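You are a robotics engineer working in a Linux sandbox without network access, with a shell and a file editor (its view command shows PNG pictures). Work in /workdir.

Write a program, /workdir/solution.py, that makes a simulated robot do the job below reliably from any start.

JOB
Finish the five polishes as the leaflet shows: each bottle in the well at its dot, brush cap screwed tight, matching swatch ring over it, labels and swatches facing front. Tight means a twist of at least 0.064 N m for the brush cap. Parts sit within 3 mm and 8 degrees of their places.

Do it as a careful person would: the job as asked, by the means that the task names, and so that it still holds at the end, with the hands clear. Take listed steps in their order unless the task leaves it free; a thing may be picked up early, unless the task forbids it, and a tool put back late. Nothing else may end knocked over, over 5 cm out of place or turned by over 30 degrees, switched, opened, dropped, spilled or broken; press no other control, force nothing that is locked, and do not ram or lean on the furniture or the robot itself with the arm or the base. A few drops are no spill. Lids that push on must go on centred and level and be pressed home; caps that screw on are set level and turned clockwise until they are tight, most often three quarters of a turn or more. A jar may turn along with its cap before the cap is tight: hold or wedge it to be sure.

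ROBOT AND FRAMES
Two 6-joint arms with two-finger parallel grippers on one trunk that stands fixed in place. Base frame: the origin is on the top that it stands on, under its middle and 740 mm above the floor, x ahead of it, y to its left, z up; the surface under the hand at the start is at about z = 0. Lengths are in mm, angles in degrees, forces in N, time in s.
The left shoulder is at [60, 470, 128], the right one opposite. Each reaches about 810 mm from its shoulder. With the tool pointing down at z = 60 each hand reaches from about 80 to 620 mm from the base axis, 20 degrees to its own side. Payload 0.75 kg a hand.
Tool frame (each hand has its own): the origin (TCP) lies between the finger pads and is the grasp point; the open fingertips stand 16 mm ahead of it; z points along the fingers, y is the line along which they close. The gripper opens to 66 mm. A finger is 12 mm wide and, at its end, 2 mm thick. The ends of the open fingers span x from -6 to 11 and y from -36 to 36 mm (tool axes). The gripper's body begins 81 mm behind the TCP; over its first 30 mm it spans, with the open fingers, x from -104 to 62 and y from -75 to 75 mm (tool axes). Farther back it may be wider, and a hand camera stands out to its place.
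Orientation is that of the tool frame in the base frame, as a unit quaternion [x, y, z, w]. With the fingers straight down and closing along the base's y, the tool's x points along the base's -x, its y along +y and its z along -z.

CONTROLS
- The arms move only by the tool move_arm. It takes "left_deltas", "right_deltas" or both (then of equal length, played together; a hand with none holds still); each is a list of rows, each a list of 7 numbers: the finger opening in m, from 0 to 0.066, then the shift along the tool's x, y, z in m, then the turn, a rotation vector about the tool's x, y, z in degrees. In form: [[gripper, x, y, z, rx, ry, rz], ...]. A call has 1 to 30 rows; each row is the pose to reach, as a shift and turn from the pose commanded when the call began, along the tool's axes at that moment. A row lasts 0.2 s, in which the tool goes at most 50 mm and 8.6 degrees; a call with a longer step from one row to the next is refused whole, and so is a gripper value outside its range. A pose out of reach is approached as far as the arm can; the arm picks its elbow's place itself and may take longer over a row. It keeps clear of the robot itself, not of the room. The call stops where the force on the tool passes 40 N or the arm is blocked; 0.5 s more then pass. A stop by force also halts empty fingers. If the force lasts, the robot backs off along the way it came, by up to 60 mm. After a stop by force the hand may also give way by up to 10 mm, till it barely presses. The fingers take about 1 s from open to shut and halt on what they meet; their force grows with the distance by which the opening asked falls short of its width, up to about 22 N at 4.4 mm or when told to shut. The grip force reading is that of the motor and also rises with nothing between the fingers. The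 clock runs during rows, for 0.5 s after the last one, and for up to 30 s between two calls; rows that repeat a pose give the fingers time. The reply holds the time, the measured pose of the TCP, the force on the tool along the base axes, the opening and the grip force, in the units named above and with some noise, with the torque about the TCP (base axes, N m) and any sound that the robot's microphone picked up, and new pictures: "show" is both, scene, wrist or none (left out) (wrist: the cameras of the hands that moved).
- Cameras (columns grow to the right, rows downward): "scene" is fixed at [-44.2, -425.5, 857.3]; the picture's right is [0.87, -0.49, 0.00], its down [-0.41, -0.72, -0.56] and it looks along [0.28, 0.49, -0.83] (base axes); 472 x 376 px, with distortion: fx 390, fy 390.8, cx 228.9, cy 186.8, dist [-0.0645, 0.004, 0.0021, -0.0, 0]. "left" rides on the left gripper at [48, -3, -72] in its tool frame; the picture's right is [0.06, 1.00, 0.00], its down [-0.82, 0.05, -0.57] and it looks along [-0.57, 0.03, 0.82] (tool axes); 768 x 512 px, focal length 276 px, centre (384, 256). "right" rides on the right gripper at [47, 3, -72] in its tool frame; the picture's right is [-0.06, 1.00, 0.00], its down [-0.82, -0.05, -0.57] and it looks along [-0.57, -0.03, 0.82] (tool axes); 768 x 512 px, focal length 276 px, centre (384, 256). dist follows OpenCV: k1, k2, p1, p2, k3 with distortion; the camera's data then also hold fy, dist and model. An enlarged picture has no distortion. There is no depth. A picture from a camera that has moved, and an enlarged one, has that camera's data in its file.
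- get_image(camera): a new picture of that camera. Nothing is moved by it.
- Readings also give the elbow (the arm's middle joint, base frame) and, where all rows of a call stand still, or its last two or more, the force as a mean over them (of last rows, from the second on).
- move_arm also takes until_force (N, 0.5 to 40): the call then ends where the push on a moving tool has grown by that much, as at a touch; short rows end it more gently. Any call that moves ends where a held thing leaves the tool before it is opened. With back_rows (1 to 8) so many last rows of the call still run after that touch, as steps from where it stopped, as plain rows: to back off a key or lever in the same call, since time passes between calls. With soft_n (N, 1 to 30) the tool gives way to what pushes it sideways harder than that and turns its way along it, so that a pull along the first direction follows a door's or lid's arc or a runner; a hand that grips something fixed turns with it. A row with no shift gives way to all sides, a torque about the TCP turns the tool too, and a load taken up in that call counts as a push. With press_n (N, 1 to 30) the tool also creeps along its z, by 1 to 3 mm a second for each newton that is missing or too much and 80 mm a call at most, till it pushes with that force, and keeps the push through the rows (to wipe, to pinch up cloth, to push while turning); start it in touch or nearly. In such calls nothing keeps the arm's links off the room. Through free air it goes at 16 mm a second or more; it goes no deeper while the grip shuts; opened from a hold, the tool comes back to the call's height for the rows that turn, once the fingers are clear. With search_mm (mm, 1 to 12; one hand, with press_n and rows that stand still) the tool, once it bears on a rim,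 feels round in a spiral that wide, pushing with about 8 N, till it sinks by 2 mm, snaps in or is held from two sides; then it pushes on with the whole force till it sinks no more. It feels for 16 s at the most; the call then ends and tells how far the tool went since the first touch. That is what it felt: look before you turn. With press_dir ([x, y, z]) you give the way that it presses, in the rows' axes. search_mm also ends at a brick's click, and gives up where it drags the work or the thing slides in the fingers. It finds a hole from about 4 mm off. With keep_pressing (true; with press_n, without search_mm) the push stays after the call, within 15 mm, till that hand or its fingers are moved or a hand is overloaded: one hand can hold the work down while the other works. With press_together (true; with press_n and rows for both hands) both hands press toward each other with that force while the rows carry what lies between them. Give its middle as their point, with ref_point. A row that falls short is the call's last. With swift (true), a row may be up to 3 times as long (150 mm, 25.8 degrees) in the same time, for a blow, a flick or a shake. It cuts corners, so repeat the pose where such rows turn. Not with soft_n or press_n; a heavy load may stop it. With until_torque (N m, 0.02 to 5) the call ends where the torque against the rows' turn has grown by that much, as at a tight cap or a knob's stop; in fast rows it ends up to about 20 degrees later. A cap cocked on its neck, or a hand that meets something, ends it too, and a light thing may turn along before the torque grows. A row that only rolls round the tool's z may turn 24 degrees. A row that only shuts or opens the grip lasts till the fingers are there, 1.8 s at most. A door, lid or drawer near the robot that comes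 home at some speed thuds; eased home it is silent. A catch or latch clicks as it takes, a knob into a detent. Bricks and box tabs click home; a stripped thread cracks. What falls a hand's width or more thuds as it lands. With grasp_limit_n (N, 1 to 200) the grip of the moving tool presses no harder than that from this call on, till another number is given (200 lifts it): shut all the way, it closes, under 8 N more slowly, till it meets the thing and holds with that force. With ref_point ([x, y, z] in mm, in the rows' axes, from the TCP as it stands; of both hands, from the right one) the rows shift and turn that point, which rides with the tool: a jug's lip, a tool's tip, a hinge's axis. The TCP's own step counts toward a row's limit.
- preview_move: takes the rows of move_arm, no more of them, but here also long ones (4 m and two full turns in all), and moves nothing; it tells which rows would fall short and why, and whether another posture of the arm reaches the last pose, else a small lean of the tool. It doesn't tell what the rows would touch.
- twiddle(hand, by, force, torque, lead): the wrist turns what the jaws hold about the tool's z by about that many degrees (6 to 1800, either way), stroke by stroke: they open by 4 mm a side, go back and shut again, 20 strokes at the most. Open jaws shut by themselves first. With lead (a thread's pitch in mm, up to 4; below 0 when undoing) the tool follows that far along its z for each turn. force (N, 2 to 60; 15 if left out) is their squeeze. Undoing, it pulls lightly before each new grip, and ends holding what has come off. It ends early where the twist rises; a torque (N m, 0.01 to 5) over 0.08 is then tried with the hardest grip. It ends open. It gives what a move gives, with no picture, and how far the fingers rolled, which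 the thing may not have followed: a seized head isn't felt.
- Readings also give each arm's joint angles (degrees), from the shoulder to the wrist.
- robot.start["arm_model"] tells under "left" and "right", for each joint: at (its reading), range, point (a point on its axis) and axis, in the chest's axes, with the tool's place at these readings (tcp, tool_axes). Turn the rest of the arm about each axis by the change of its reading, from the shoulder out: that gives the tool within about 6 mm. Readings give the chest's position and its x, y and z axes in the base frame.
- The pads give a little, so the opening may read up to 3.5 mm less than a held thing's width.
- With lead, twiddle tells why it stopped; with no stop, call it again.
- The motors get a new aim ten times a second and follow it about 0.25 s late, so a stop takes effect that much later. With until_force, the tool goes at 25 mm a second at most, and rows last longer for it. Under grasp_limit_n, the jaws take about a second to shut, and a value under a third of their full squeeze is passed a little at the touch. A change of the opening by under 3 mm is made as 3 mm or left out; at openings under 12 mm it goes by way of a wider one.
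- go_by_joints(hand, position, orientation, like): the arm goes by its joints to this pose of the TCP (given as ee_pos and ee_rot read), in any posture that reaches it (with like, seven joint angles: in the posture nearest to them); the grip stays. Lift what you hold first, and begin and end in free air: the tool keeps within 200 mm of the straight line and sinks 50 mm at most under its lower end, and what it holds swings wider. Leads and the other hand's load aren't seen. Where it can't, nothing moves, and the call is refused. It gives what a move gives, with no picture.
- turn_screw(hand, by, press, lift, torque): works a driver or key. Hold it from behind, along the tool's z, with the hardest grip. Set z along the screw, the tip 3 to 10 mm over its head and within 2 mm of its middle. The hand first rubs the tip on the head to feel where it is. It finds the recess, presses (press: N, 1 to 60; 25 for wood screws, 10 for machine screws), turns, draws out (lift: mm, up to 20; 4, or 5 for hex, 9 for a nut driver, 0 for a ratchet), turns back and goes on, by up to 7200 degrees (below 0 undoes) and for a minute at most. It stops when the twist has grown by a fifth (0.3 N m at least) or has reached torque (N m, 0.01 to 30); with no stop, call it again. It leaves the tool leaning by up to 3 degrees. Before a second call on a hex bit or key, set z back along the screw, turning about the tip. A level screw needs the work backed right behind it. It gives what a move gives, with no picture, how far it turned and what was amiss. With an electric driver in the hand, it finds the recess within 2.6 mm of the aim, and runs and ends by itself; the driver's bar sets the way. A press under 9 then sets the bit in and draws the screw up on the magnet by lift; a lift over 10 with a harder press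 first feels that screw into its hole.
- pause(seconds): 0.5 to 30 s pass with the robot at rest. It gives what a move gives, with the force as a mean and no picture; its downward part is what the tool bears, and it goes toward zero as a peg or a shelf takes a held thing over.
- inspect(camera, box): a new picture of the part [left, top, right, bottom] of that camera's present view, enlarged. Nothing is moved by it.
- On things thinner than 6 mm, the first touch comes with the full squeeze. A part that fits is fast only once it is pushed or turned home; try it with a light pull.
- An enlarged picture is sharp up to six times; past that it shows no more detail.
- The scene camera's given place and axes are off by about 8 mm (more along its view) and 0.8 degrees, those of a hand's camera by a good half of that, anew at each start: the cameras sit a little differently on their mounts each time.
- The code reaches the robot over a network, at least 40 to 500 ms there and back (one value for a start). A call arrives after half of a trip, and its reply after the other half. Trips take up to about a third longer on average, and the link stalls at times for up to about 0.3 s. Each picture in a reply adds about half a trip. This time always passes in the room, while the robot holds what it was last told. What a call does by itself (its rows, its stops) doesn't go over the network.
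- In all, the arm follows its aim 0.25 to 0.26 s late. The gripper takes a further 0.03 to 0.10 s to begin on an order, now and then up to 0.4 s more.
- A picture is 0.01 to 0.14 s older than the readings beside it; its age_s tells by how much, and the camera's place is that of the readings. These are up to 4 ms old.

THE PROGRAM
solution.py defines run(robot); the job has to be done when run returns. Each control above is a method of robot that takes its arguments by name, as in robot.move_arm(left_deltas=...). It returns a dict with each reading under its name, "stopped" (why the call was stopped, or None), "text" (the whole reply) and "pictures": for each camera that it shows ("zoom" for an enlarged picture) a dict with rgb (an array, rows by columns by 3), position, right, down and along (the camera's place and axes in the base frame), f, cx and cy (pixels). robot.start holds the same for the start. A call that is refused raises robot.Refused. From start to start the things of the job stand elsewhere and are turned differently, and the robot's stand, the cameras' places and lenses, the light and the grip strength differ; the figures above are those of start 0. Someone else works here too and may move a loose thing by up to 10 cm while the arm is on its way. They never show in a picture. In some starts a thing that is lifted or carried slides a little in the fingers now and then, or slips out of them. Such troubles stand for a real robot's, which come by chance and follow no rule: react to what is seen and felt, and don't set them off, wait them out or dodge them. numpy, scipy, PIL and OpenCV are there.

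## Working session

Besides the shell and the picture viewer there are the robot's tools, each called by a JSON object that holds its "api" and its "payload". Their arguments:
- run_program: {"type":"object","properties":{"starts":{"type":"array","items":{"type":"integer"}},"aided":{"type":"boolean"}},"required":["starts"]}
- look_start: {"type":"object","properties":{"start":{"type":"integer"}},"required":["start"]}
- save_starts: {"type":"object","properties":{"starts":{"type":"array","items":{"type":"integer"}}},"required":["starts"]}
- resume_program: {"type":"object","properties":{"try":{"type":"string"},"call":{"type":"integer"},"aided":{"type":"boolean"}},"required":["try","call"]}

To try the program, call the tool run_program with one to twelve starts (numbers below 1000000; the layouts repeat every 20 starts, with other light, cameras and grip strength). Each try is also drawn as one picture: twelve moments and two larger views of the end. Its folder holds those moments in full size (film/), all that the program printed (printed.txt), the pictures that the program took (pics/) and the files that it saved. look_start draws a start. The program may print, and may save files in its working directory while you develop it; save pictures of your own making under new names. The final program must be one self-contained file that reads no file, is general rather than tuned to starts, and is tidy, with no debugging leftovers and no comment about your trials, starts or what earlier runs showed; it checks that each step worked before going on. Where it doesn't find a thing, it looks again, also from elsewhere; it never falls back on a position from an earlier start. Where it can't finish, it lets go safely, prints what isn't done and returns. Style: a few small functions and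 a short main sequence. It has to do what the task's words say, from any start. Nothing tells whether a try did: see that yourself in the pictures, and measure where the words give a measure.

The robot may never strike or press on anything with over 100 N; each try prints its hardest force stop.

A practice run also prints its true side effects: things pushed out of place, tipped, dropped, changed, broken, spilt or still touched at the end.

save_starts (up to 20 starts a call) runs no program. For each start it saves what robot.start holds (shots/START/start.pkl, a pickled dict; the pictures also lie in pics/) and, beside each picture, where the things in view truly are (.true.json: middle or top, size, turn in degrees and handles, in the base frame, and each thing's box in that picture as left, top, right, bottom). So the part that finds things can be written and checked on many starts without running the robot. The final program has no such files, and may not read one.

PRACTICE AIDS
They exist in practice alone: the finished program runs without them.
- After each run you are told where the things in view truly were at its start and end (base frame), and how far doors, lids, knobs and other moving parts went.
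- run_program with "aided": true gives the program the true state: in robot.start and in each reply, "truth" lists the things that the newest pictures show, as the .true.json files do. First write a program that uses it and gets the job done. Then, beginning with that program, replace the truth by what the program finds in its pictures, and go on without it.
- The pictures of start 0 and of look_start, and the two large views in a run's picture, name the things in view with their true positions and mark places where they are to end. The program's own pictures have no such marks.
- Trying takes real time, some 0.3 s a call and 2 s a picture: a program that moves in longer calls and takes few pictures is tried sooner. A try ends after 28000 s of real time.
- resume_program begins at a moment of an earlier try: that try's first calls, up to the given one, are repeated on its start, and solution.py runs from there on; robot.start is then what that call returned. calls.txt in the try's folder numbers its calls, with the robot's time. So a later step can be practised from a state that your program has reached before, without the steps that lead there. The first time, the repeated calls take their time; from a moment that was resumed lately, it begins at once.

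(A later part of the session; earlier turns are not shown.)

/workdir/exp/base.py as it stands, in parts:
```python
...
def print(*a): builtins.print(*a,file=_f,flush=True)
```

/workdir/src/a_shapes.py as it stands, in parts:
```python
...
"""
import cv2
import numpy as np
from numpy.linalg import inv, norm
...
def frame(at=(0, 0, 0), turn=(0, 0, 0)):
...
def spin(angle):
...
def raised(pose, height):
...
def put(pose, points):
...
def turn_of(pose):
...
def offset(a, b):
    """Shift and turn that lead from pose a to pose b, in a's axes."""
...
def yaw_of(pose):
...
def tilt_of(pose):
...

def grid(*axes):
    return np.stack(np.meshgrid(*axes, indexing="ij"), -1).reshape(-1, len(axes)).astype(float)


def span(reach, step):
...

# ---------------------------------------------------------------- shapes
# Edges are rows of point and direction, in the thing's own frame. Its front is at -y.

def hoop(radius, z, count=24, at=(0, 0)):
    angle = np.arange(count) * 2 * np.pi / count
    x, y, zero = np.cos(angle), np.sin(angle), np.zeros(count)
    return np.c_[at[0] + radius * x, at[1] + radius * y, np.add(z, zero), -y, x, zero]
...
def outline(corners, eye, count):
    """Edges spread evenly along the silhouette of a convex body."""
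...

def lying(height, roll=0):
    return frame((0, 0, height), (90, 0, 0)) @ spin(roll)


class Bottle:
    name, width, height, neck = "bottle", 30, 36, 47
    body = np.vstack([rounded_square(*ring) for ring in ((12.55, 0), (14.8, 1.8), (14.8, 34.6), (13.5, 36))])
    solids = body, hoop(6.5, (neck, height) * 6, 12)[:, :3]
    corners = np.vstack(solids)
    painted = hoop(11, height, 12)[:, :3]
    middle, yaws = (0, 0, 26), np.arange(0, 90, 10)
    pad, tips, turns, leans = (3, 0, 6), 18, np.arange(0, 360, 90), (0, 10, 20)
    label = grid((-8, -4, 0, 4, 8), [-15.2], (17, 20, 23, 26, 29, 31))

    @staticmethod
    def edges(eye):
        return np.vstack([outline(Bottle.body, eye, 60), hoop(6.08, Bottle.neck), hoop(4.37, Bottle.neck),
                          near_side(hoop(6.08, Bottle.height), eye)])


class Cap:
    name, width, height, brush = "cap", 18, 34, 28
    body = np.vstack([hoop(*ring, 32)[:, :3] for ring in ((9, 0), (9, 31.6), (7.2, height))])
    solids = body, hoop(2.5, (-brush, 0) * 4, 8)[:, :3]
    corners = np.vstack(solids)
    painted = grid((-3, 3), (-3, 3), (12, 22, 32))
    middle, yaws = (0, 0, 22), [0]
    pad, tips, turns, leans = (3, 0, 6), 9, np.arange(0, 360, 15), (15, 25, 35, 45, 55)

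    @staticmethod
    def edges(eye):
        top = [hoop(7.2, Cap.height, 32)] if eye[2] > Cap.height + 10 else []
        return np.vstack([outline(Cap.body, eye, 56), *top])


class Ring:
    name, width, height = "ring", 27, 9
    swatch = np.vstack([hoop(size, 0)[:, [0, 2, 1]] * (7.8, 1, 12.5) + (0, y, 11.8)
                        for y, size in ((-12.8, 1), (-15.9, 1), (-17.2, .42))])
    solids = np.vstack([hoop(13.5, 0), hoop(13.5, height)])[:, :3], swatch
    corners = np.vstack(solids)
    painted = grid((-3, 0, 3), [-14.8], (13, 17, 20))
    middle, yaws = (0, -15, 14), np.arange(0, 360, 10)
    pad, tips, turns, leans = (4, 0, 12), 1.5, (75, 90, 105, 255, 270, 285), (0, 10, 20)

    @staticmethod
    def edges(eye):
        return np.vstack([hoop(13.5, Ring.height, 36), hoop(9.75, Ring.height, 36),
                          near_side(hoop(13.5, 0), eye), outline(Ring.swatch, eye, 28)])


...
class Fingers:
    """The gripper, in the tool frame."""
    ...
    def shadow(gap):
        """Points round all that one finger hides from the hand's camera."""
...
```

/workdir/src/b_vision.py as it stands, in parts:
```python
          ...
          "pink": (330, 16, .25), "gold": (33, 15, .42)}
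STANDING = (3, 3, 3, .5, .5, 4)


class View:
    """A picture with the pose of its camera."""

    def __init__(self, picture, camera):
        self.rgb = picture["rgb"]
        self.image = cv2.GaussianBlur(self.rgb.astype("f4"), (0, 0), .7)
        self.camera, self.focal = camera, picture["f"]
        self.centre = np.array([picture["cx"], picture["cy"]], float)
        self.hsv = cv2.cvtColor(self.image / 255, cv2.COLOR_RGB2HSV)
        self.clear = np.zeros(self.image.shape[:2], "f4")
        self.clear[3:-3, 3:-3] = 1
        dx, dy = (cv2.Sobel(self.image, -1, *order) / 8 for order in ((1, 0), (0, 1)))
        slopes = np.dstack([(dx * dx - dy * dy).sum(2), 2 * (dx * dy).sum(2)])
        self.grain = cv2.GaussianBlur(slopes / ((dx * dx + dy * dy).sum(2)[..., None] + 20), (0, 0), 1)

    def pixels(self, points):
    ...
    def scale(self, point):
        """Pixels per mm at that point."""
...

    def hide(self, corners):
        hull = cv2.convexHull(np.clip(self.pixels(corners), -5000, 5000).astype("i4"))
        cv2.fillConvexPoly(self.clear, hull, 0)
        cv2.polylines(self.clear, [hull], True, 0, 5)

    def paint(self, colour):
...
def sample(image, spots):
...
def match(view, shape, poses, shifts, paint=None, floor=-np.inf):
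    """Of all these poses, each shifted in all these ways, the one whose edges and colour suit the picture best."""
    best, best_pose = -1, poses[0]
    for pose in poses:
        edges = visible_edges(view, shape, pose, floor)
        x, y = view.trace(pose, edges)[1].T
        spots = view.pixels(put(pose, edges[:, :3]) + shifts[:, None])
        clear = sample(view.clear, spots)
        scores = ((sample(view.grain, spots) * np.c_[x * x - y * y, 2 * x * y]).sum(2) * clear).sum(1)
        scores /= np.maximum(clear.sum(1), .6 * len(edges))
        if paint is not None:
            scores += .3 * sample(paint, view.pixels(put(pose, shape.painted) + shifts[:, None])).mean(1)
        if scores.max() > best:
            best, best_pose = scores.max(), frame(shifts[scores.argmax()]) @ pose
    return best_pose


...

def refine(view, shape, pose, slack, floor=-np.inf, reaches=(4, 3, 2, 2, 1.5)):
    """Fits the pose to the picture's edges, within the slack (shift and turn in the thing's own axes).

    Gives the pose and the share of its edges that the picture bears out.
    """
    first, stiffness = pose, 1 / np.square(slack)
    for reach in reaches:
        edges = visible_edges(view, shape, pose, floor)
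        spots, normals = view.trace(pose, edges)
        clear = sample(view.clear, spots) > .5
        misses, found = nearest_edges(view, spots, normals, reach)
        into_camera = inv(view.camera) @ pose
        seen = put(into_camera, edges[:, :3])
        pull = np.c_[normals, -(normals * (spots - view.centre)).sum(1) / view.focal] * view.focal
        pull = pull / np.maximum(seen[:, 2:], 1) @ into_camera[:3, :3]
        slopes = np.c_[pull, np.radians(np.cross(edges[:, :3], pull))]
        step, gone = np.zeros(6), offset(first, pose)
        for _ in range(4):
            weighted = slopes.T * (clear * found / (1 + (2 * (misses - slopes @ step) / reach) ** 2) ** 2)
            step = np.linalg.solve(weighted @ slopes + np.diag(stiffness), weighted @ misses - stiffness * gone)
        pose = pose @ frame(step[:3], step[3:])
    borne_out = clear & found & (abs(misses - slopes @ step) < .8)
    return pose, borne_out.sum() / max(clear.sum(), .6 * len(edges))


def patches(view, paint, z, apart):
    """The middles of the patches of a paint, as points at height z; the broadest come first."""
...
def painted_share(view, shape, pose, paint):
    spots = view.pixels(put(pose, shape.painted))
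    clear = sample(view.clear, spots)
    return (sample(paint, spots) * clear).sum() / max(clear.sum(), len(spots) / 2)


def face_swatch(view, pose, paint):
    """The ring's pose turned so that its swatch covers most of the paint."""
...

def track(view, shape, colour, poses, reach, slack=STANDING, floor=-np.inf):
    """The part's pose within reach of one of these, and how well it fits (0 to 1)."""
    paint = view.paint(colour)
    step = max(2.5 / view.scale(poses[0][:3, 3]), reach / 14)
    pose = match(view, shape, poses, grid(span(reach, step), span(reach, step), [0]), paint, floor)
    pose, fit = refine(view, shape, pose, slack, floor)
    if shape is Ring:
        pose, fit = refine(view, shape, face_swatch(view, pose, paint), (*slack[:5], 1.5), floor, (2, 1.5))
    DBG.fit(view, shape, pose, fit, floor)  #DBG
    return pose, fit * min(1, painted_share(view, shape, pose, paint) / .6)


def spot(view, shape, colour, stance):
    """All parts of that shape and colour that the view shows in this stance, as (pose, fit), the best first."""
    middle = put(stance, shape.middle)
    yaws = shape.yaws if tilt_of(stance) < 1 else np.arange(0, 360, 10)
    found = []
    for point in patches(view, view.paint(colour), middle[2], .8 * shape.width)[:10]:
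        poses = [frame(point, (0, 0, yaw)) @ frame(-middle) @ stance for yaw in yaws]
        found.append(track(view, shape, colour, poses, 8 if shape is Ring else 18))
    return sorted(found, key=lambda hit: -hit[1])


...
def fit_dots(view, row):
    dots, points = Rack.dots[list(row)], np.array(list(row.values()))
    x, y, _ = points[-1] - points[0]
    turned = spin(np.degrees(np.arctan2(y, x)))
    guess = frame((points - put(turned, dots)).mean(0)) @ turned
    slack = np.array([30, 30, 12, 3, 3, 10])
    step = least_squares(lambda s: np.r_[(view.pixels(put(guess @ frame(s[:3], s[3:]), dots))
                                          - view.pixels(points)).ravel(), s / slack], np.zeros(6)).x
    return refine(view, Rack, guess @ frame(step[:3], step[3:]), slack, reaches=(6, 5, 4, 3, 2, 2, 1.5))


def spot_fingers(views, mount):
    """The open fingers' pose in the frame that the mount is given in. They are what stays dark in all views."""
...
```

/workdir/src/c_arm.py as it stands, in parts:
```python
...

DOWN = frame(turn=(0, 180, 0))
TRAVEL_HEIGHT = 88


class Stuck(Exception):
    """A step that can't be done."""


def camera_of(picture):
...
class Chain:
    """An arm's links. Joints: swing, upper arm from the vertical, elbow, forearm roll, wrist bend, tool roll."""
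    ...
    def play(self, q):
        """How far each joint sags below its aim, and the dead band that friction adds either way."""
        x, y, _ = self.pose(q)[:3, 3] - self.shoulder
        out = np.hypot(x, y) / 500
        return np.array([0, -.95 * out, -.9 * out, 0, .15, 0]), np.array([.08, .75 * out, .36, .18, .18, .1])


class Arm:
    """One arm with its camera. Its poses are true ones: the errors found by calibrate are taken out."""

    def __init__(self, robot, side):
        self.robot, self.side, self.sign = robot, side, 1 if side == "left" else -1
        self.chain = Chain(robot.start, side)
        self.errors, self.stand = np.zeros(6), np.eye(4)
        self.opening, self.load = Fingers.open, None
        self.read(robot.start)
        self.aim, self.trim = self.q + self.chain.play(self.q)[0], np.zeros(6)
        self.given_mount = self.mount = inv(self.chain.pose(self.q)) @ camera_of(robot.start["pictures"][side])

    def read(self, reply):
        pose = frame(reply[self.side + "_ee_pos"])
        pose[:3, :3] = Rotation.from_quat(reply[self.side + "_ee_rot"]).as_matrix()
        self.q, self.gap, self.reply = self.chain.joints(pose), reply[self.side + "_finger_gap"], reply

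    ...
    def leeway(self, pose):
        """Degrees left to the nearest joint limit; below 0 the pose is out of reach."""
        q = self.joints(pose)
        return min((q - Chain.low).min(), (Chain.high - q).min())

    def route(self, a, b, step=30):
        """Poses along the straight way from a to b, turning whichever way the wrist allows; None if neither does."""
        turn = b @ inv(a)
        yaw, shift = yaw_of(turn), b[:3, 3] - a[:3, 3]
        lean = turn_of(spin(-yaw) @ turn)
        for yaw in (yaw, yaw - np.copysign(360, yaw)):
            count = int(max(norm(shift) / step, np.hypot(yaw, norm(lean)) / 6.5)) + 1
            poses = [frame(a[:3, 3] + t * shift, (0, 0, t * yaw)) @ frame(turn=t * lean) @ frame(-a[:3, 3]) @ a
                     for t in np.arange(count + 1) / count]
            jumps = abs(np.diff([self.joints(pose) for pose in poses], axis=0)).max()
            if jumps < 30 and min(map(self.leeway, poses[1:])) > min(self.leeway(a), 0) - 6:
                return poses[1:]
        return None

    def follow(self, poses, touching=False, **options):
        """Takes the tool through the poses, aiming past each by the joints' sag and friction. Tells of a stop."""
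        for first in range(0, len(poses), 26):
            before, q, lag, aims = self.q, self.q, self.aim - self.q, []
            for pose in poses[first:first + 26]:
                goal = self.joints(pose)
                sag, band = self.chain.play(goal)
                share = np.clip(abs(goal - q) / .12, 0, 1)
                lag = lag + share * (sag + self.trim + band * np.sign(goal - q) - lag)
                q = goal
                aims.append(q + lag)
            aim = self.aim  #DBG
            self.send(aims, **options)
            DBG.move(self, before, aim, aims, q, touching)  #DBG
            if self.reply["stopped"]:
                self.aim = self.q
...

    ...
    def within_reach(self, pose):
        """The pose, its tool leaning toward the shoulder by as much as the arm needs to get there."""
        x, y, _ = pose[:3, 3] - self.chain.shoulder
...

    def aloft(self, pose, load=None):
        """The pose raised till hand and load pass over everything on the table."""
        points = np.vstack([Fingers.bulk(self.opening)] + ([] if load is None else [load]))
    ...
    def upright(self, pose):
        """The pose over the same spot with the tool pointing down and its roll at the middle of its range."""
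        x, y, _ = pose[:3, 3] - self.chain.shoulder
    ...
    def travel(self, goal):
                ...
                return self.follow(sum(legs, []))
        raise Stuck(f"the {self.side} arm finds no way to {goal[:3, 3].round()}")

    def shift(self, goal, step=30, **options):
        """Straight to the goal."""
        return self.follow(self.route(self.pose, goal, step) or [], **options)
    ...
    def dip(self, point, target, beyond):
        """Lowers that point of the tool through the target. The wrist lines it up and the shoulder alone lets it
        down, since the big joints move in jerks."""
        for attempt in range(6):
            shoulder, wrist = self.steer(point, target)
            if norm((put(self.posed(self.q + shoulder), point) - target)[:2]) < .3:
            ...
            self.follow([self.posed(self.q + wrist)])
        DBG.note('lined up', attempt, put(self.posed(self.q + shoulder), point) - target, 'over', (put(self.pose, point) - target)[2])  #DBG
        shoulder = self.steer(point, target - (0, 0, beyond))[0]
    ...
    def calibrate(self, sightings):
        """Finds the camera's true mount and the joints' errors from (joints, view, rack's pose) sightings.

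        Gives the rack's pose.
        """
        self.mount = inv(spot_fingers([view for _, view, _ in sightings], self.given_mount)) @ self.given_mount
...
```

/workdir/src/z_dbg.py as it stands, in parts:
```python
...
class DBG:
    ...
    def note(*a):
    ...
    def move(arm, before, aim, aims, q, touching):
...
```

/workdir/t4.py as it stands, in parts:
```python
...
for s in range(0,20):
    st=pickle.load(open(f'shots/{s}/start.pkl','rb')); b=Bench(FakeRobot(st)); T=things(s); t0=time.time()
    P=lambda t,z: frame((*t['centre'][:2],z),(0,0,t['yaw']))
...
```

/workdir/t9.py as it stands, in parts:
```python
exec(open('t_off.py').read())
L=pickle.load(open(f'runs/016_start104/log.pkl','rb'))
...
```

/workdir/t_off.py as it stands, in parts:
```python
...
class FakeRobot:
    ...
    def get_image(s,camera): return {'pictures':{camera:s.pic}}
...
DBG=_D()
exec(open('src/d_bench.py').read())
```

View /workdir/view/m.png

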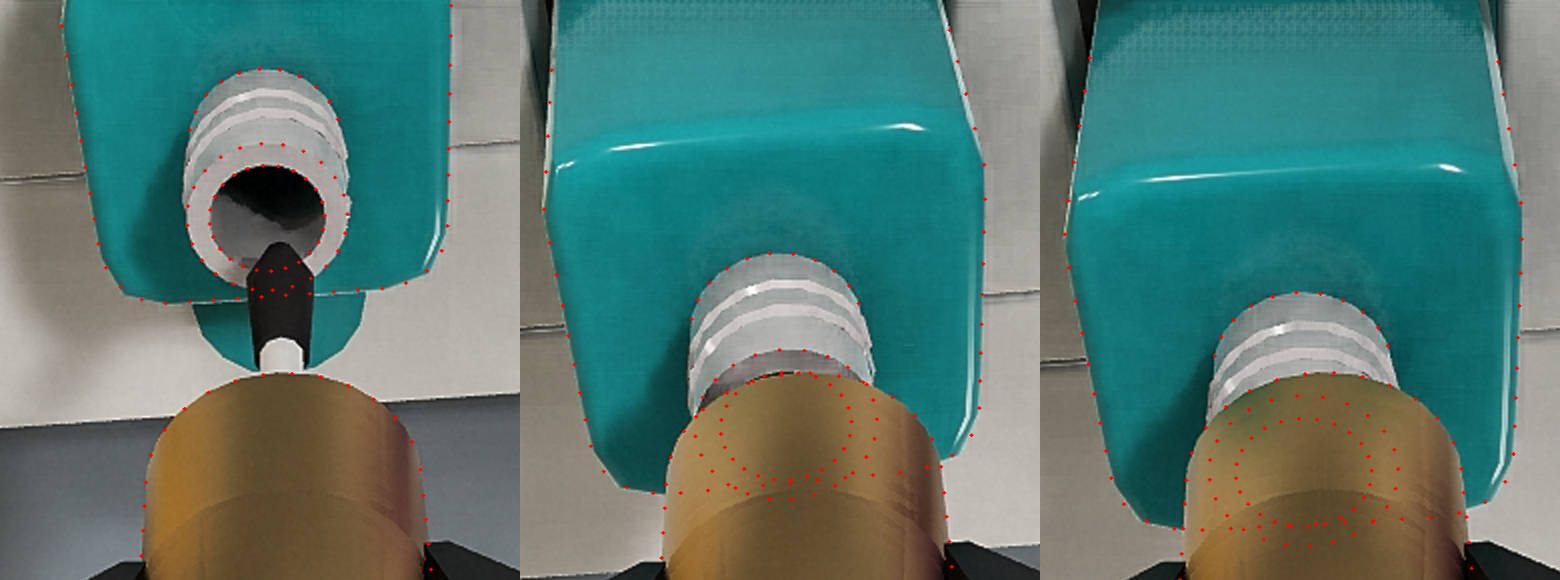

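```bash
cd /workdir && cp -r src src_old && python3 - <<'E'
s=open('src/a_shapes.py').read()
s=s.replace('''def lying(height, roll=0):
    return frame((0, 0, height), (90, 0, 0)) @ spin(roll)
''','''def standing(height):
    return frame((0, 0, height))


def lying(height):
    return frame((0, 0, height), (90, 0, 0))


# A shape lists where its colour shows (painted), how it may rest (stances, the usual ones first) and how it is held:
# the spot on the pads that meets its axis, the height of the fingertips, and the tool's turns and leans.
''')
s=s.replace('''# ---------------------------------------------------------------- shapes
# Edges are rows of point and direction, in the thing's own frame. Its front is at -y.
''','''# ---------------------------------------------------------------- shapes
# Edges are rows of point and direction, in the thing's own frame. Its front is at -y.

BOARD, HOLDER = 6, 38

''')
s=s.replace('''    middle, yaws = (0, 0, 26), np.arange(0, 90, 10)
    pad, tips, turns, leans = (3, 0, 6), 18, np.arange(0, 360, 90), (0, 10, 20)
''','''    middle, yaws = (0, 0, 26), np.arange(0, 90, 10)
    stances, usual = (standing(BOARD), lying(18), standing(21), lying(36)), 1
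    pad, tips, turns, leans, lying_leans = (3, 0, 6), 18, np.arange(0, 360, 90), (0, 10, 20), (-42, 45, 52)
''')
s=s.replace('''    middle, yaws = (0, 0, 22), [0]
    pad, tips, turns, leans = (3, 0, 6), 9, np.arange(0, 360, 15), (15, 25, 35, 45, 55)

    @staticmethod
    def edges(eye):
        top = [hoop(7.2, Cap.height, 32)] if eye[2] > Cap.height + 10 else []
        return np.vstack([outline(Cap.body, eye, 56), *top])
''','''    middle, yaws = (0, 0, 22), [0]
    stances, usual = (standing(HOLDER), lying(BOARD + 8), lying(30), lying(HOLDER + 9)), 2
    pad, tips, turns, leans, lying_leans = (3, 0, 6), 9, np.arange(0, 360, 15), (15, 25, 35, 45, 55), (55, 65, 75)

    @staticmethod
    def edges(eye):
        top = [hoop(7.2, Cap.height, 32)] if eye[2] > Cap.height + 10 else []
        return np.vstack([outline(Cap.body, eye, 56), *top])


class LyingCap(Cap):
    """The stem tells which way it points."""
    stem = np.vstack([hoop(1.4, -15, 12), hoop(1.4, -3, 12)])[:, :3]

    @staticmethod
    def edges(eye):
        return np.vstack([Cap.edges(eye), outline(LyingCap.stem, eye, 20)])
''')
s=s.replace('''    pad, tips, turns, leans = (4, 0, 12), 1.5, (75, 90, 105, 255, 270, 285), (0, 10, 20)
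''','''    stances, usual = (standing(BOARD), standing(21)), 1
    pad, tips, turns, leans, lying_leans = (4, 0, 12), 1.5, (75, 90, 105, 255, 270, 285), (0, 10, 20), ()
''')
s=s.replace('''def grid(*axes):''','''def level(pose):
    """The pose set upright on the spot."""
    return frame(pose[:3, 3], (0, 0, yaw_of(pose)))


def grid(*axes):''')
s=s.replace("import cv2\n","import copy\n\nimport cv2\n")
open('src/a_shapes.py','w').write(s)

s=open('src/b_vision.py').read()
s=s.replace('''STANDING = (3, 3, 3, .5, .5, 4)
''','''STANDING, LOOSE = (3, 3, 3, .5, .5, 4), (3, 3, 3, 3, 3, 4)
''')
s=s.replace('''    """A picture with the pose of its camera."""

    def __init__(self, picture, camera):
        self.rgb = picture["rgb"]
''','''    """A picture with the pose of its camera. It keeps track of which of its pixels have a clear sight."""

    def __init__(self, picture, camera, zoom=1):
        self.rgb, self.zoom = picture["rgb"], zoom
''')
s=s.replace('''        dx, dy = (cv2.Sobel(self.image, -1, *order) / 8 for order in ((1, 0), (0, 1)))
''','''        coarse = cv2.GaussianBlur(self.rgb.astype("f4"), (0, 0), .7 * zoom)
        dx, dy = (cv2.Sobel(coarse, -1, *order) * zoom / 8 for order in ((1, 0), (0, 1)))
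''')
s=s.replace("[..., None] + 20), (0, 0), 1)","[..., None] + 20), (0, 0), zoom)")
s=s.replace('''    def hide(self, corners):
        hull = cv2.convexHull(np.clip(self.pixels(corners), -5000, 5000).astype("i4"))
        cv2.fillConvexPoly(self.clear, hull, 0)
        cv2.polylines(self.clear, [hull], True, 0, 5)
''','''    def without(self, solids):
        """The view less what these convex bodies cover."""
        view = copy.copy(self)
        view.clear = self.clear.copy()
        for corners in solids:
            hull = cv2.convexHull(np.clip(self.pixels(corners), -9000, 9000).astype("i4"))
            cv2.fillConvexPoly(view.clear, hull, 0)
            cv2.polylines(view.clear, [hull], True, 0, int(2 + 3 * self.zoom))
        return view

    def height_over(self, base, point):
        """How high a point lies that is right above the base point. Errors in the depth of either drop out."""
        eye = self.camera[:3, 3]
        ray = point - eye
        return eye[2] + ray[2] * ((base - eye)[:2] @ ray[:2]) / (ray[:2] @ ray[:2]) - base[2]
''')
s=s.replace('''        scores /= np.maximum(clear.sum(1), .6 * len(edges))
''','''        scores /= np.maximum(clear.sum(1), min(.6 * len(edges), 45))
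''')
s=s.replace('''def refine(view, shape, pose, slack, floor=-np.inf, reaches=(4, 3, 2, 2, 1.5)):
    """Fits the pose to the picture's edges, within the slack (shift and turn in the thing's own axes).

    Gives the pose and the share of its edges that the picture bears out.
    """
    first, stiffness = pose, 1 / np.square(slack)
    for reach in reaches:
''','''def refine(view, shape, pose, slack, floor=-np.inf, start=4, least=.6):
    """Fits the pose to edges up to start pixels away, within the slack (shift and turn in the thing's own axes).

    Gives the pose and the share of its edges that the picture bears out; less if under the least share is in sight.
    """
    first, stiffness = pose, 1 / np.square(slack)
    for reach in np.geomspace(start * view.zoom, 1.25 + .25 * view.zoom, int(start + view.zoom)):
''')
s=s.replace('''(abs(misses - slopes @ step) < .8)
    return pose, borne_out.sum() / max(clear.sum(), .6 * len(edges))''','''(abs(misses - slopes @ step) < .55 + .25 * view.zoom)
    return pose, borne_out.sum() / max(clear.sum(), least * len(edges), 1)''')
s=s.replace('''    return (sample(paint, spots) * clear).sum() / max(clear.sum(), len(spots) / 2)''','''    return (sample(paint, spots) * clear).sum() / max(clear.sum(), len(spots) / 4)''')
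s=s.replace('''def track(view, shape, colour, poses, reach, slack=STANDING, floor=-np.inf):
    """The part's pose within reach of one of these, and how well it fits (0 to 1)."""
    paint = view.paint(colour)
    step = max(2.5 / view.scale(poses[0][:3, 3]), reach / 14)
    pose = match(view, shape, poses, grid(span(reach, step), span(reach, step), [0]), paint, floor)
    pose, fit = refine(view, shape, pose, slack, floor)
    if shape is Ring:
        pose, fit = refine(view, shape, face_swatch(view, pose, paint), (*slack[:5], 1.5), floor, (2, 1.5))
''','''def track(view, shape, colour, poses, reach, slack=STANDING, floor=-np.inf, least=.6):
    """The part's pose within reach of one of these, and how well it fits (0 to 1)."""
    if tilt_of(poses[0]) > 45:
        shape, slack = LyingCap if shape is Cap else shape, LOOSE
    paint = view.paint(colour)
    step = max(2.5 * view.zoom / view.scale(poses[0][:3, 3]), reach / 14)
    pose = match(view, shape, poses, grid(span(reach, step), span(reach, step), [0]), paint, floor)
    pose, fit = refine(view, shape, pose, slack, floor, least=least)
    if shape is Ring:
        pose, fit = refine(view, shape, face_swatch(view, pose, paint), (*slack[:5], 1.5), floor, 2, least)
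''')
s=s.replace('''    yaws = shape.yaws if tilt_of(stance) < 1 else np.arange(0, 360, 10)
    found = []
    for point in patches(view, view.paint(colour), middle[2], .8 * shape.width)[:10]:
        poses = [frame(point, (0, 0, yaw)) @ frame(-middle) @ stance for yaw in yaws]
        found.append(track(view, shape, colour, poses, 8 if shape is Ring else 18))
''','''    yaw_sets = [shape.yaws] if tilt_of(stance) < 1 else np.arange(0, 360, 10).reshape(2, -1)
    found = []
    for point in patches(view, view.paint(colour), middle[2], .8 * shape.width)[:10]:
        for yaws in yaw_sets:
            poses = [frame(point, (0, 0, yaw)) @ frame(-middle) @ stance for yaw in yaws]
            found.append(track(view, shape, colour, poses, 8 if shape is Ring else 18))
''')
s=s.replace("slack, reaches=(6, 5, 4, 3, 2, 2, 1.5))","slack, start=6)")
open('src/b_vision.py','w').write(s)
E
cat > /tmp/arm_tail.py <<'E'
class Arm:
    """One arm with its camera. Its poses are true ones: the errors found by calibrate are taken out."""

    def __init__(self, robot, side, headroom):
        self.robot, self.side, self.sign, self.headroom = robot, side, 1 if side == "left" else -1, headroom
        self.chain = Chain(robot.start, side)
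        self.errors, self.stand = np.zeros(6), np.eye(4)
        self.opening, self.held, self.hold = Fingers.open, None, None
        self.read(robot.start)
        self.aim, self.trim = self.q + self.chain.play(self.q)[0], np.zeros((2, 6))
        picture = robot.start["pictures"][side]
        self.given_mount = self.mount = inv(self.chain.pose(self.q)) @ camera_of(picture)
        self.lens = View(picture, np.eye(4))

    def read(self, reply):
        pose = frame(reply[self.side + "_ee_pos"])
        pose[:3, :3] = Rotation.from_quat(reply[self.side + "_ee_rot"]).as_matrix()
        self.q, self.gap, self.reply = self.chain.joints(pose), reply[self.side + "_finger_gap"], reply

    @property
    def pose(self):
        return self.posed(self.q)

    @property
    def carried(self):
        """The pose of the part in the fingers."""
        return self.pose @ inv(self.hold)

    @property
    def load(self):
        return put(inv(self.hold), self.held.shape.corners) if self.held else np.zeros((0, 3))

    def posed(self, q):
        return self.stand @ self.chain.pose(q + self.errors)

    def joints(self, pose):
        return self.chain.joints(inv(self.stand) @ pose) - self.errors

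    def leeway(self, pose):
        """Degrees left to the nearest joint limit; below 0 the pose is out of reach."""
        q = self.joints(pose)
        return min((q - Chain.low).min(), (Chain.high - q).min())

    def within_reach(self, pose):
        """The pose, its tool leaning toward the shoulder by as much as the arm needs to get there."""
        x, y, _ = pose[:3, 3] - self.chain.shoulder
        for lean in range(60):
            leaning = frame(pose[:3, 3], lean * np.array([y, -x, 0]) / np.hypot(x, y)) @ frame(-pose[:3, 3]) @ pose
            if self.joints(leaning)[2] >= Chain.low[2]:
                return leaning
        return pose

    def aloft(self, pose, load):
        """The pose raised till hand and load pass over everything on the table."""
        return raised(pose, max(0, self.headroom() - put(pose, np.vstack([Fingers.widest, load]))[:, 2].min()))

    def upright(self, pose, load):
        """The pose over the same spot with the tool pointing down and its roll at the middle of its range."""
        x, y, _ = pose[:3, 3] - self.chain.shoulder
        return self.within_reach(self.aloft(frame(pose[:3, 3], (0, 0, np.degrees(np.arctan2(y, x)))) @ DOWN, load))

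    def route(self, a, b, step=30):
        """Poses along the straight way from a to b, turning whichever way the wrist allows; None if neither does."""
        turn = b @ inv(a)
        yaw, shift = yaw_of(turn), b[:3, 3] - a[:3, 3]
        lean = turn_of(spin(-yaw) @ turn)
        for yaw in (yaw, yaw - np.copysign(360, yaw)):
            count = int(max(norm(shift) / step, np.hypot(yaw, norm(lean)) / 6.5)) + 1
            poses = [frame(a[:3, 3] + t * shift, (0, 0, t * yaw)) @ frame(turn=t * lean) @ frame(-a[:3, 3]) @ a
                     for t in np.arange(count + 1) / count]
            jumps = abs(np.diff([self.joints(pose) for pose in poses], axis=0)).max()
            if jumps < 30 and min(map(self.leeway, poses[1:])) > min(self.leeway(a), 0) - 6:
                return poses[1:]
        return None

    def journey(self, a, b, load):
        """Poses that lead up from a, across and down to b; None if there is no such way."""
        start, end = (self.within_reach(self.aloft(pose, load)) for pose in (a, b))
        for via in ([], [start], [end], [start, end]):
            stops = [a, start, *(self.upright(pose, load) for pose in via), end, b]
            legs = [self.route(p, q) for p, q in zip(stops, stops[1:]) if abs(offset(p, q)).max() > .01]
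            if None not in legs:
                return sum(legs, [])
        return None

    def travel(self, goal):
        poses = self.journey(self.pose, goal, self.load)
        if poses is None:
            raise Trouble(f"the {self.side} arm finds no way to {goal[:3, 3].round()}")
        self.follow(poses)

    def shift(self, goal, step=30, touching=False):
        """Straight to the goal."""
        self.follow(self.route(self.pose, goal, step) or [], touching)

    def follow(self, poses, touching=False):
        """Takes the tool through the poses, aiming past each by the joints' sag and friction.

        What the joints still lack at the end of a free move trims the next moves in that direction.
        """
        for first in range(0, len(poses), 26):
            before, q, lag, aims, rising = self.q, self.q, self.aim - self.q, [], np.zeros(6, int)
            for pose in poses[first:first + 26]:
                goal = self.joints(pose)
                sag, band = self.chain.play(goal)
                rising = np.where(abs(goal - q) > .02, goal > q, rising)
                needed = sag + band * (2 * rising - 1) + self.trim[rising, range(6)]
                q, lag = goal, lag + np.clip(abs(goal - q) / .12, 0, 1) * (needed - lag)
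                aims.append(q + lag)
            aim = self.aim  #DBG
            self.send(aims)
            DBG.move(self, before, aim, aims, q, touching)  #DBG
            if self.reply["stopped"]:
                self.aim = self.q
                raise Trouble(self.reply["stopped"])
            if not touching:
                self.trim[rising, range(6)] += .45 * np.clip(q - self.q, -.5, .5) * (abs(q - before) > .1)
                self.trim = np.clip(self.trim, -.8, .8)

    def send(self, aims):
        start, steps = self.chain.pose(self.aim), [np.zeros(6)]
        for self.aim in aims:
            step = offset(start, self.chain.pose(self.aim))
            if norm(step[3:] - steps[-1][3:]) > 8.4 or norm(step[:3] - steps[-1][:3]) > 49:
                steps.append((step + steps[-1]) / 2)
            steps.append(step)
        self.play_rows(steps[1:])

    def play_rows(self, steps, **options):
        rows = [[self.opening / 1000, *(float(x) / 1000 for x in step[:3]), *map(float, step[3:])] for step in steps]
        self.read(self.robot.move_arm(**{self.side + "_deltas": rows}, **options))

    def settle(self, goal, within, point=(0, 0, 0)):
        """Moves to the goal, a few times if need be, till that point of the tool is this close to its place."""
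        for attempt in range(5):
            miss = put(goal, point) - put(self.pose, point)
            if norm(miss[:2]) < within and abs(miss[2]) < 2.5 * within and norm(offset(goal, self.pose)[3:]) < 1:
                break
            self.shift(goal, 8)
        DBG.note('settle', attempt, put(goal, point) - put(self.pose, point))  #DBG

    def steer(self, point, target):
        """The turns of the shoulder and of the wrist that take this point of the tool to the target."""
        def miss(turns):
            return np.r_[put(self.posed(self.q + (0, turns[0], 0, *turns[1:], 0)), point) - target, .2 * turns[1:]]

        turns = least_squares(miss, np.zeros(3)).x
        return np.array([0, turns[0], 0, 0, 0, 0]), np.array([0, 0, 0, *turns[1:], 0])

    def dip(self, point, target, beyond):
        """Lowers that point of the tool through the target.

        The wrist lines it up and the shoulder alone lets it down, since the big joints move in jerks.
        """
        for attempt in range(4):
            shoulder, wrist = self.steer(point, target)
            if norm((put(self.posed(self.q + shoulder), point) - target)[:2]) < .35:
                break
            self.follow([self.posed(self.q + wrist)])
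        shoulder = self.steer(point, target)[0]  #DBG
        DBG.note('lined up', attempt, (put(self.posed(self.q + shoulder), point) - target)[:2], 'over', (put(self.pose, point) - target)[2])  #DBG
        shoulder = self.steer(point, target - (0, 0, beyond))[0]
        self.follow([self.posed(self.q + shoulder * share) for share in (.4, .7, 1)], touching=True)

    def roll(self, angle, step, **options):
        """Turns the last joint alone. Gives the twist against a clockwise turn, in N m."""
        count = int(abs(angle) / step) + 1
        self.play_rows([(0, 0, 0, 0, 0, angle * (k + 1) / count) for k in range(count)], **options)
        self.aim = self.q if self.reply["stopped"] else self.aim + (0, 0, 0, 0, 0, angle)
        return self.reply[self.side + "_torque"][2]

    def grip(self, opening, force=200):
        self.opening = opening
        self.play_rows(np.zeros((2, 6)), grasp_limit_n=force)
        if self.reply["stopped"]:
            self.aim = self.q

    def look(self, at=None, zoom=1):
        """A view from the hand's camera, enlarged round the point if one is given."""
        if at is None:
            picture = self.robot.get_image(camera=self.side)["pictures"][self.side]
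        else:
            size = np.array(self.lens.rgb.shape[1::-1])
            half = size / zoom / 2
            middle = np.clip(self.lens.pixels(put(inv(self.pose @ self.mount), at)), half, size - half)
            box = [int(edge) for edge in (*(middle - half), *(middle + half))]
            picture = self.robot.inspect(camera=self.side, box=box)["pictures"]["zoom"]
        self.q = self.chain.joints(camera_of(picture) @ inv(self.given_mount))
        view = View(picture, self.pose @ self.mount, zoom)
        view = view.without(put(self.pose, Fingers.shadow(self.gap) * (1, side, 1)) for side in (1, -1))
        DBG.view(self, view, picture)  #DBG
        return view

    def calibrate(self, sightings):
        """Finds the camera's true mount and the joints' errors from (joints, view, rack's pose) sightings.

        Gives the rack's pose.
        """
        self.mount = inv(spot_fingers([view for _, view, _ in sightings], self.given_mount)) @ self.given_mount
        seen = [(q, inv(view.camera) @ rack) for q, view, rack in sightings if rack is not None]
        rack = on_table(self.chain.pose(seen[0][0]) @ self.mount @ seen[0][1])
        slack = np.r_[1, 1, 1, 3, 3, 3, 40, 40, 3, .5, .5, 10, .4, .4, .8, .2, .2, .2]

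        def misfit(x):
            mount, place = self.mount @ frame(x[12:15], x[15:]), rack @ frame(x[6:9], x[9:12])
            misses = [offset(self.chain.pose(q + x[:6]) @ mount, place @ inv(in_view)) for q, in_view in seen]
            return np.r_[(np.array(misses) / (.5, .5, .5, .15, .15, .15)).ravel(), x / slack]

        x = least_squares(misfit, np.zeros(18), loss="soft_l1", f_scale=2).x
        DBG.note('misfit', np.sqrt((misfit(x)[:-18].reshape(-1, 6) ** 2).mean(1)))  #DBG
        self.errors, place = x[:6], rack @ frame(x[6:9], x[9:12])
        self.stand, self.mount = on_table(place) @ inv(place), self.mount @ frame(x[12:15], x[15:])
        return on_table(place)
E
python3 - <<'E'
s=open('/workdir/src/c_arm.py').read()
head=s[:s.index('class Arm:')]
head=head.replace('''DOWN = frame(turn=(0, 180, 0))
TRAVEL_HEIGHT = 88


class Stuck(Exception):
    """A step that can't be done."""
''','''DOWN = frame(turn=(0, 180, 0))


class Trouble(Exception):
    """A step has not gone as it should."""
''').replace("np.array([0, -.95 * out, -.9 * out, 0, .15, 0]), np.array([.08, .75 * out, .36, .18, .18, .1])","np.array([0, -.95 * out, -.75 * out, 0, 0, 0]), np.array([.11, .8 * out, .42, .19, .26, .1])")
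open('/workdir/src/c_arm.py','w').write(head+open('/tmp/arm_tail.py').read())
s=open('/workdir/src/a_shapes.py').read()
s=s.replace('''def grid(*axes):''','''def on_table(pose):
    return raised(level(pose), -pose[2, 3])


def grid(*axes):''')
open('/workdir/src/a_shapes.py','w').write(s)
E
python3 - <<'E'
import pickle,numpy as np
np.set_printoptions(precision=2,suppress=True,linewidth=200)
# lag by direction for the larger free moves
for r in ('010_start104','010_start105','010_start112'):
    L=pickle.load(open(f'/workdir/runs/{r}/log.pkl','rb'))
    for side in ('left','right'):
        out=[]
        for j in range(6):
            up,dn=[],[]
            for m in L['moves']:
                if m['side']!=side or m['touching'] or m['stopped'] or len(m['aims'])<2: continue
                d=(m['aims'][-1]-m['aims'][-2])[j]; lag=(m['aims'][-1]-m['q'])[j]
                if abs(d)>.15 and abs((m['q']-m['before'])[j])>.5: (up if d>0 else dn).append(lag)
            out.append('%5.2f/%5.2f(%.2f)'%(np.median(up),np.median(dn),np.std(np.r_[up-np.median(up),dn-np.median(dn)])))
        print(r,side[0],*out)
E
```

```text
010_start104 l  0.04/-0.02(0.35) -0.13/-1.11(0.48) -0.04/-1.02(0.42) -0.03/-0.37(0.19)  0.26/-0.17(0.45)  0.15/ 0.17(0.40)
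010_start104 r  0.09/-0.03(0.30) -0.08/-1.00(0.57) -0.19/-0.97(0.46) -0.03/-0.15(0.38)  0.26/-0.11(0.38)  0.05/-0.02(0.46)
010_start105 l  0.15/-0.14(0.20) -0.13/-1.08(0.44)  0.03/-1.30(0.40)  0.70/-0.00(0.12)  0.32/-0.21(0.37)  0.21/-0.16(0.32)
010_start105 r  0.12/-0.14(0.27) -0.09/-1.02(0.62) -0.36/-0.94(0.63)  0.22/-0.08(0.26)  0.12/ 0.04(0.48)  0.17/-0.27(0.27)
010_start112 l -0.07/-0.15(0.39) -0.14/-1.53(0.58) -0.23/-1.34(0.53)  0.15/-0.02(0.21)  0.36/-0.17(0.39) -0.01/-0.14(0.37)
010_start112 r  0.17/-0.10(0.33) -0.11/-1.34(0.42) -0.26/-1.17(0.56)  0.09/-0.29(0.26)  0.37/-0.06(0.49)  0.24/-0.19(0.39)
```

```bash
cd /workdir && python3 - <<'E'
exec(open('t_off.py').read().replace("exec(open('src/d_bench.py').read())",""))
for s in range(0,20,2):
    st=pickle.load(open(f'shots/{s}/start.pkl','rb')); o=[]
    for side in ('left','right'):
        a=Arm(FakeRobot(st),side,None); p=a.pose
        o+=[p[:3,3].round(1),offset(frame(p[:3,3])@DOWN,p)[3:]]
    print(s,*o)
print(st['text'][:900])
E
```

```text
0 [344.5  73.1 249.5] [-0.8   0.46  0.46] [ 315.7 -272.7  256.7] [ 0.57  0.8  -0.11]
2 [394.8 470.7 203. ] [0.11 0.8  0.  ] [ 271.8 -318.3  342. ] [ 0.46  0.46 -0.11]
4 [396.2 469.5 261.9] [-0.11  0.8  -0.  ] [ 263.7 -407.1  267. ] [0.23 0.69 0.  ]
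6 [348.3  50.1 214.9] [-1.03  0.57  0.34] [ 341.6 -240.3  257.7] [ 0.57  0.69 -0.23]
8 [349.8  39.9 214.2] [-0.8   0.57  0.34] [ 334.9 -314.4  264.1] [ 0.46  0.69 -0.23]
10 [288.3   3.2 213.9] [-1.03  0.46  0.34] [ 272.5 -225.9  327.8] [ 0.69  0.46 -0.11]
12 [287.7  -9.4 214. ] [-0.92  0.34  0.46] [ 310.5 -279.5  336. ] [ 0.46  0.69 -0.23]
14 [288.3  -9.  214.3] [-0.92  0.34  0.34] [ 271.2 -409.   316.2] [ 0.23  0.57 -0.  ]
16 [396.1 469.5 248.7] [-0.11  0.69  0.  ] [ 285.4 -346.9  253.9] [0.34 0.57 0.  ]
18 [287.3  12.8 214.5] [-0.8   0.46  0.34] [ 334.3 -250.   268.3] [ 0.46  0.57 -0.11]
t: 0.0
left_ee_pos: [287.3, 12.8, 214.5]
left_ee_rot: [0.003, 1.0, 0.007, -0.004]
left_force: [0.0, -0.8, 0.4]
left_torque: [0.0, 0.0, 0.0]
left_finger_gap: 66.0
left_grip_force: 0.0
left_joint angles: [63.5, 35.9, 0.0, 39.0, 0.1, 106.1, 63.1]
left_elbow: [159.9, 268.9, 335.9]
right_ee_pos: [334.3, -250.0, 268.3]
right_ee_rot: [-0.001, 1.0, -0.004, -0.005]
right_force: [-0.3, 0.1, -0.3]
right_torque: [-0.01, 0.03, -0.02]
right_finger_gap: 66.0
right_grip_force: 0.0
right_joint angles: [38.7, -0.5, 0.0, 82.9, 0.0, 98.4, 38.6]
right_elbow: [104.9, -434.0, 428.0]
chest position: [0.0, -0.0, 128.0]
chest axes: [[1.0, -0.0002, 0.0], [0.0002, 1.0, 0.0], [0.0, 0.0, 1.0]]
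```

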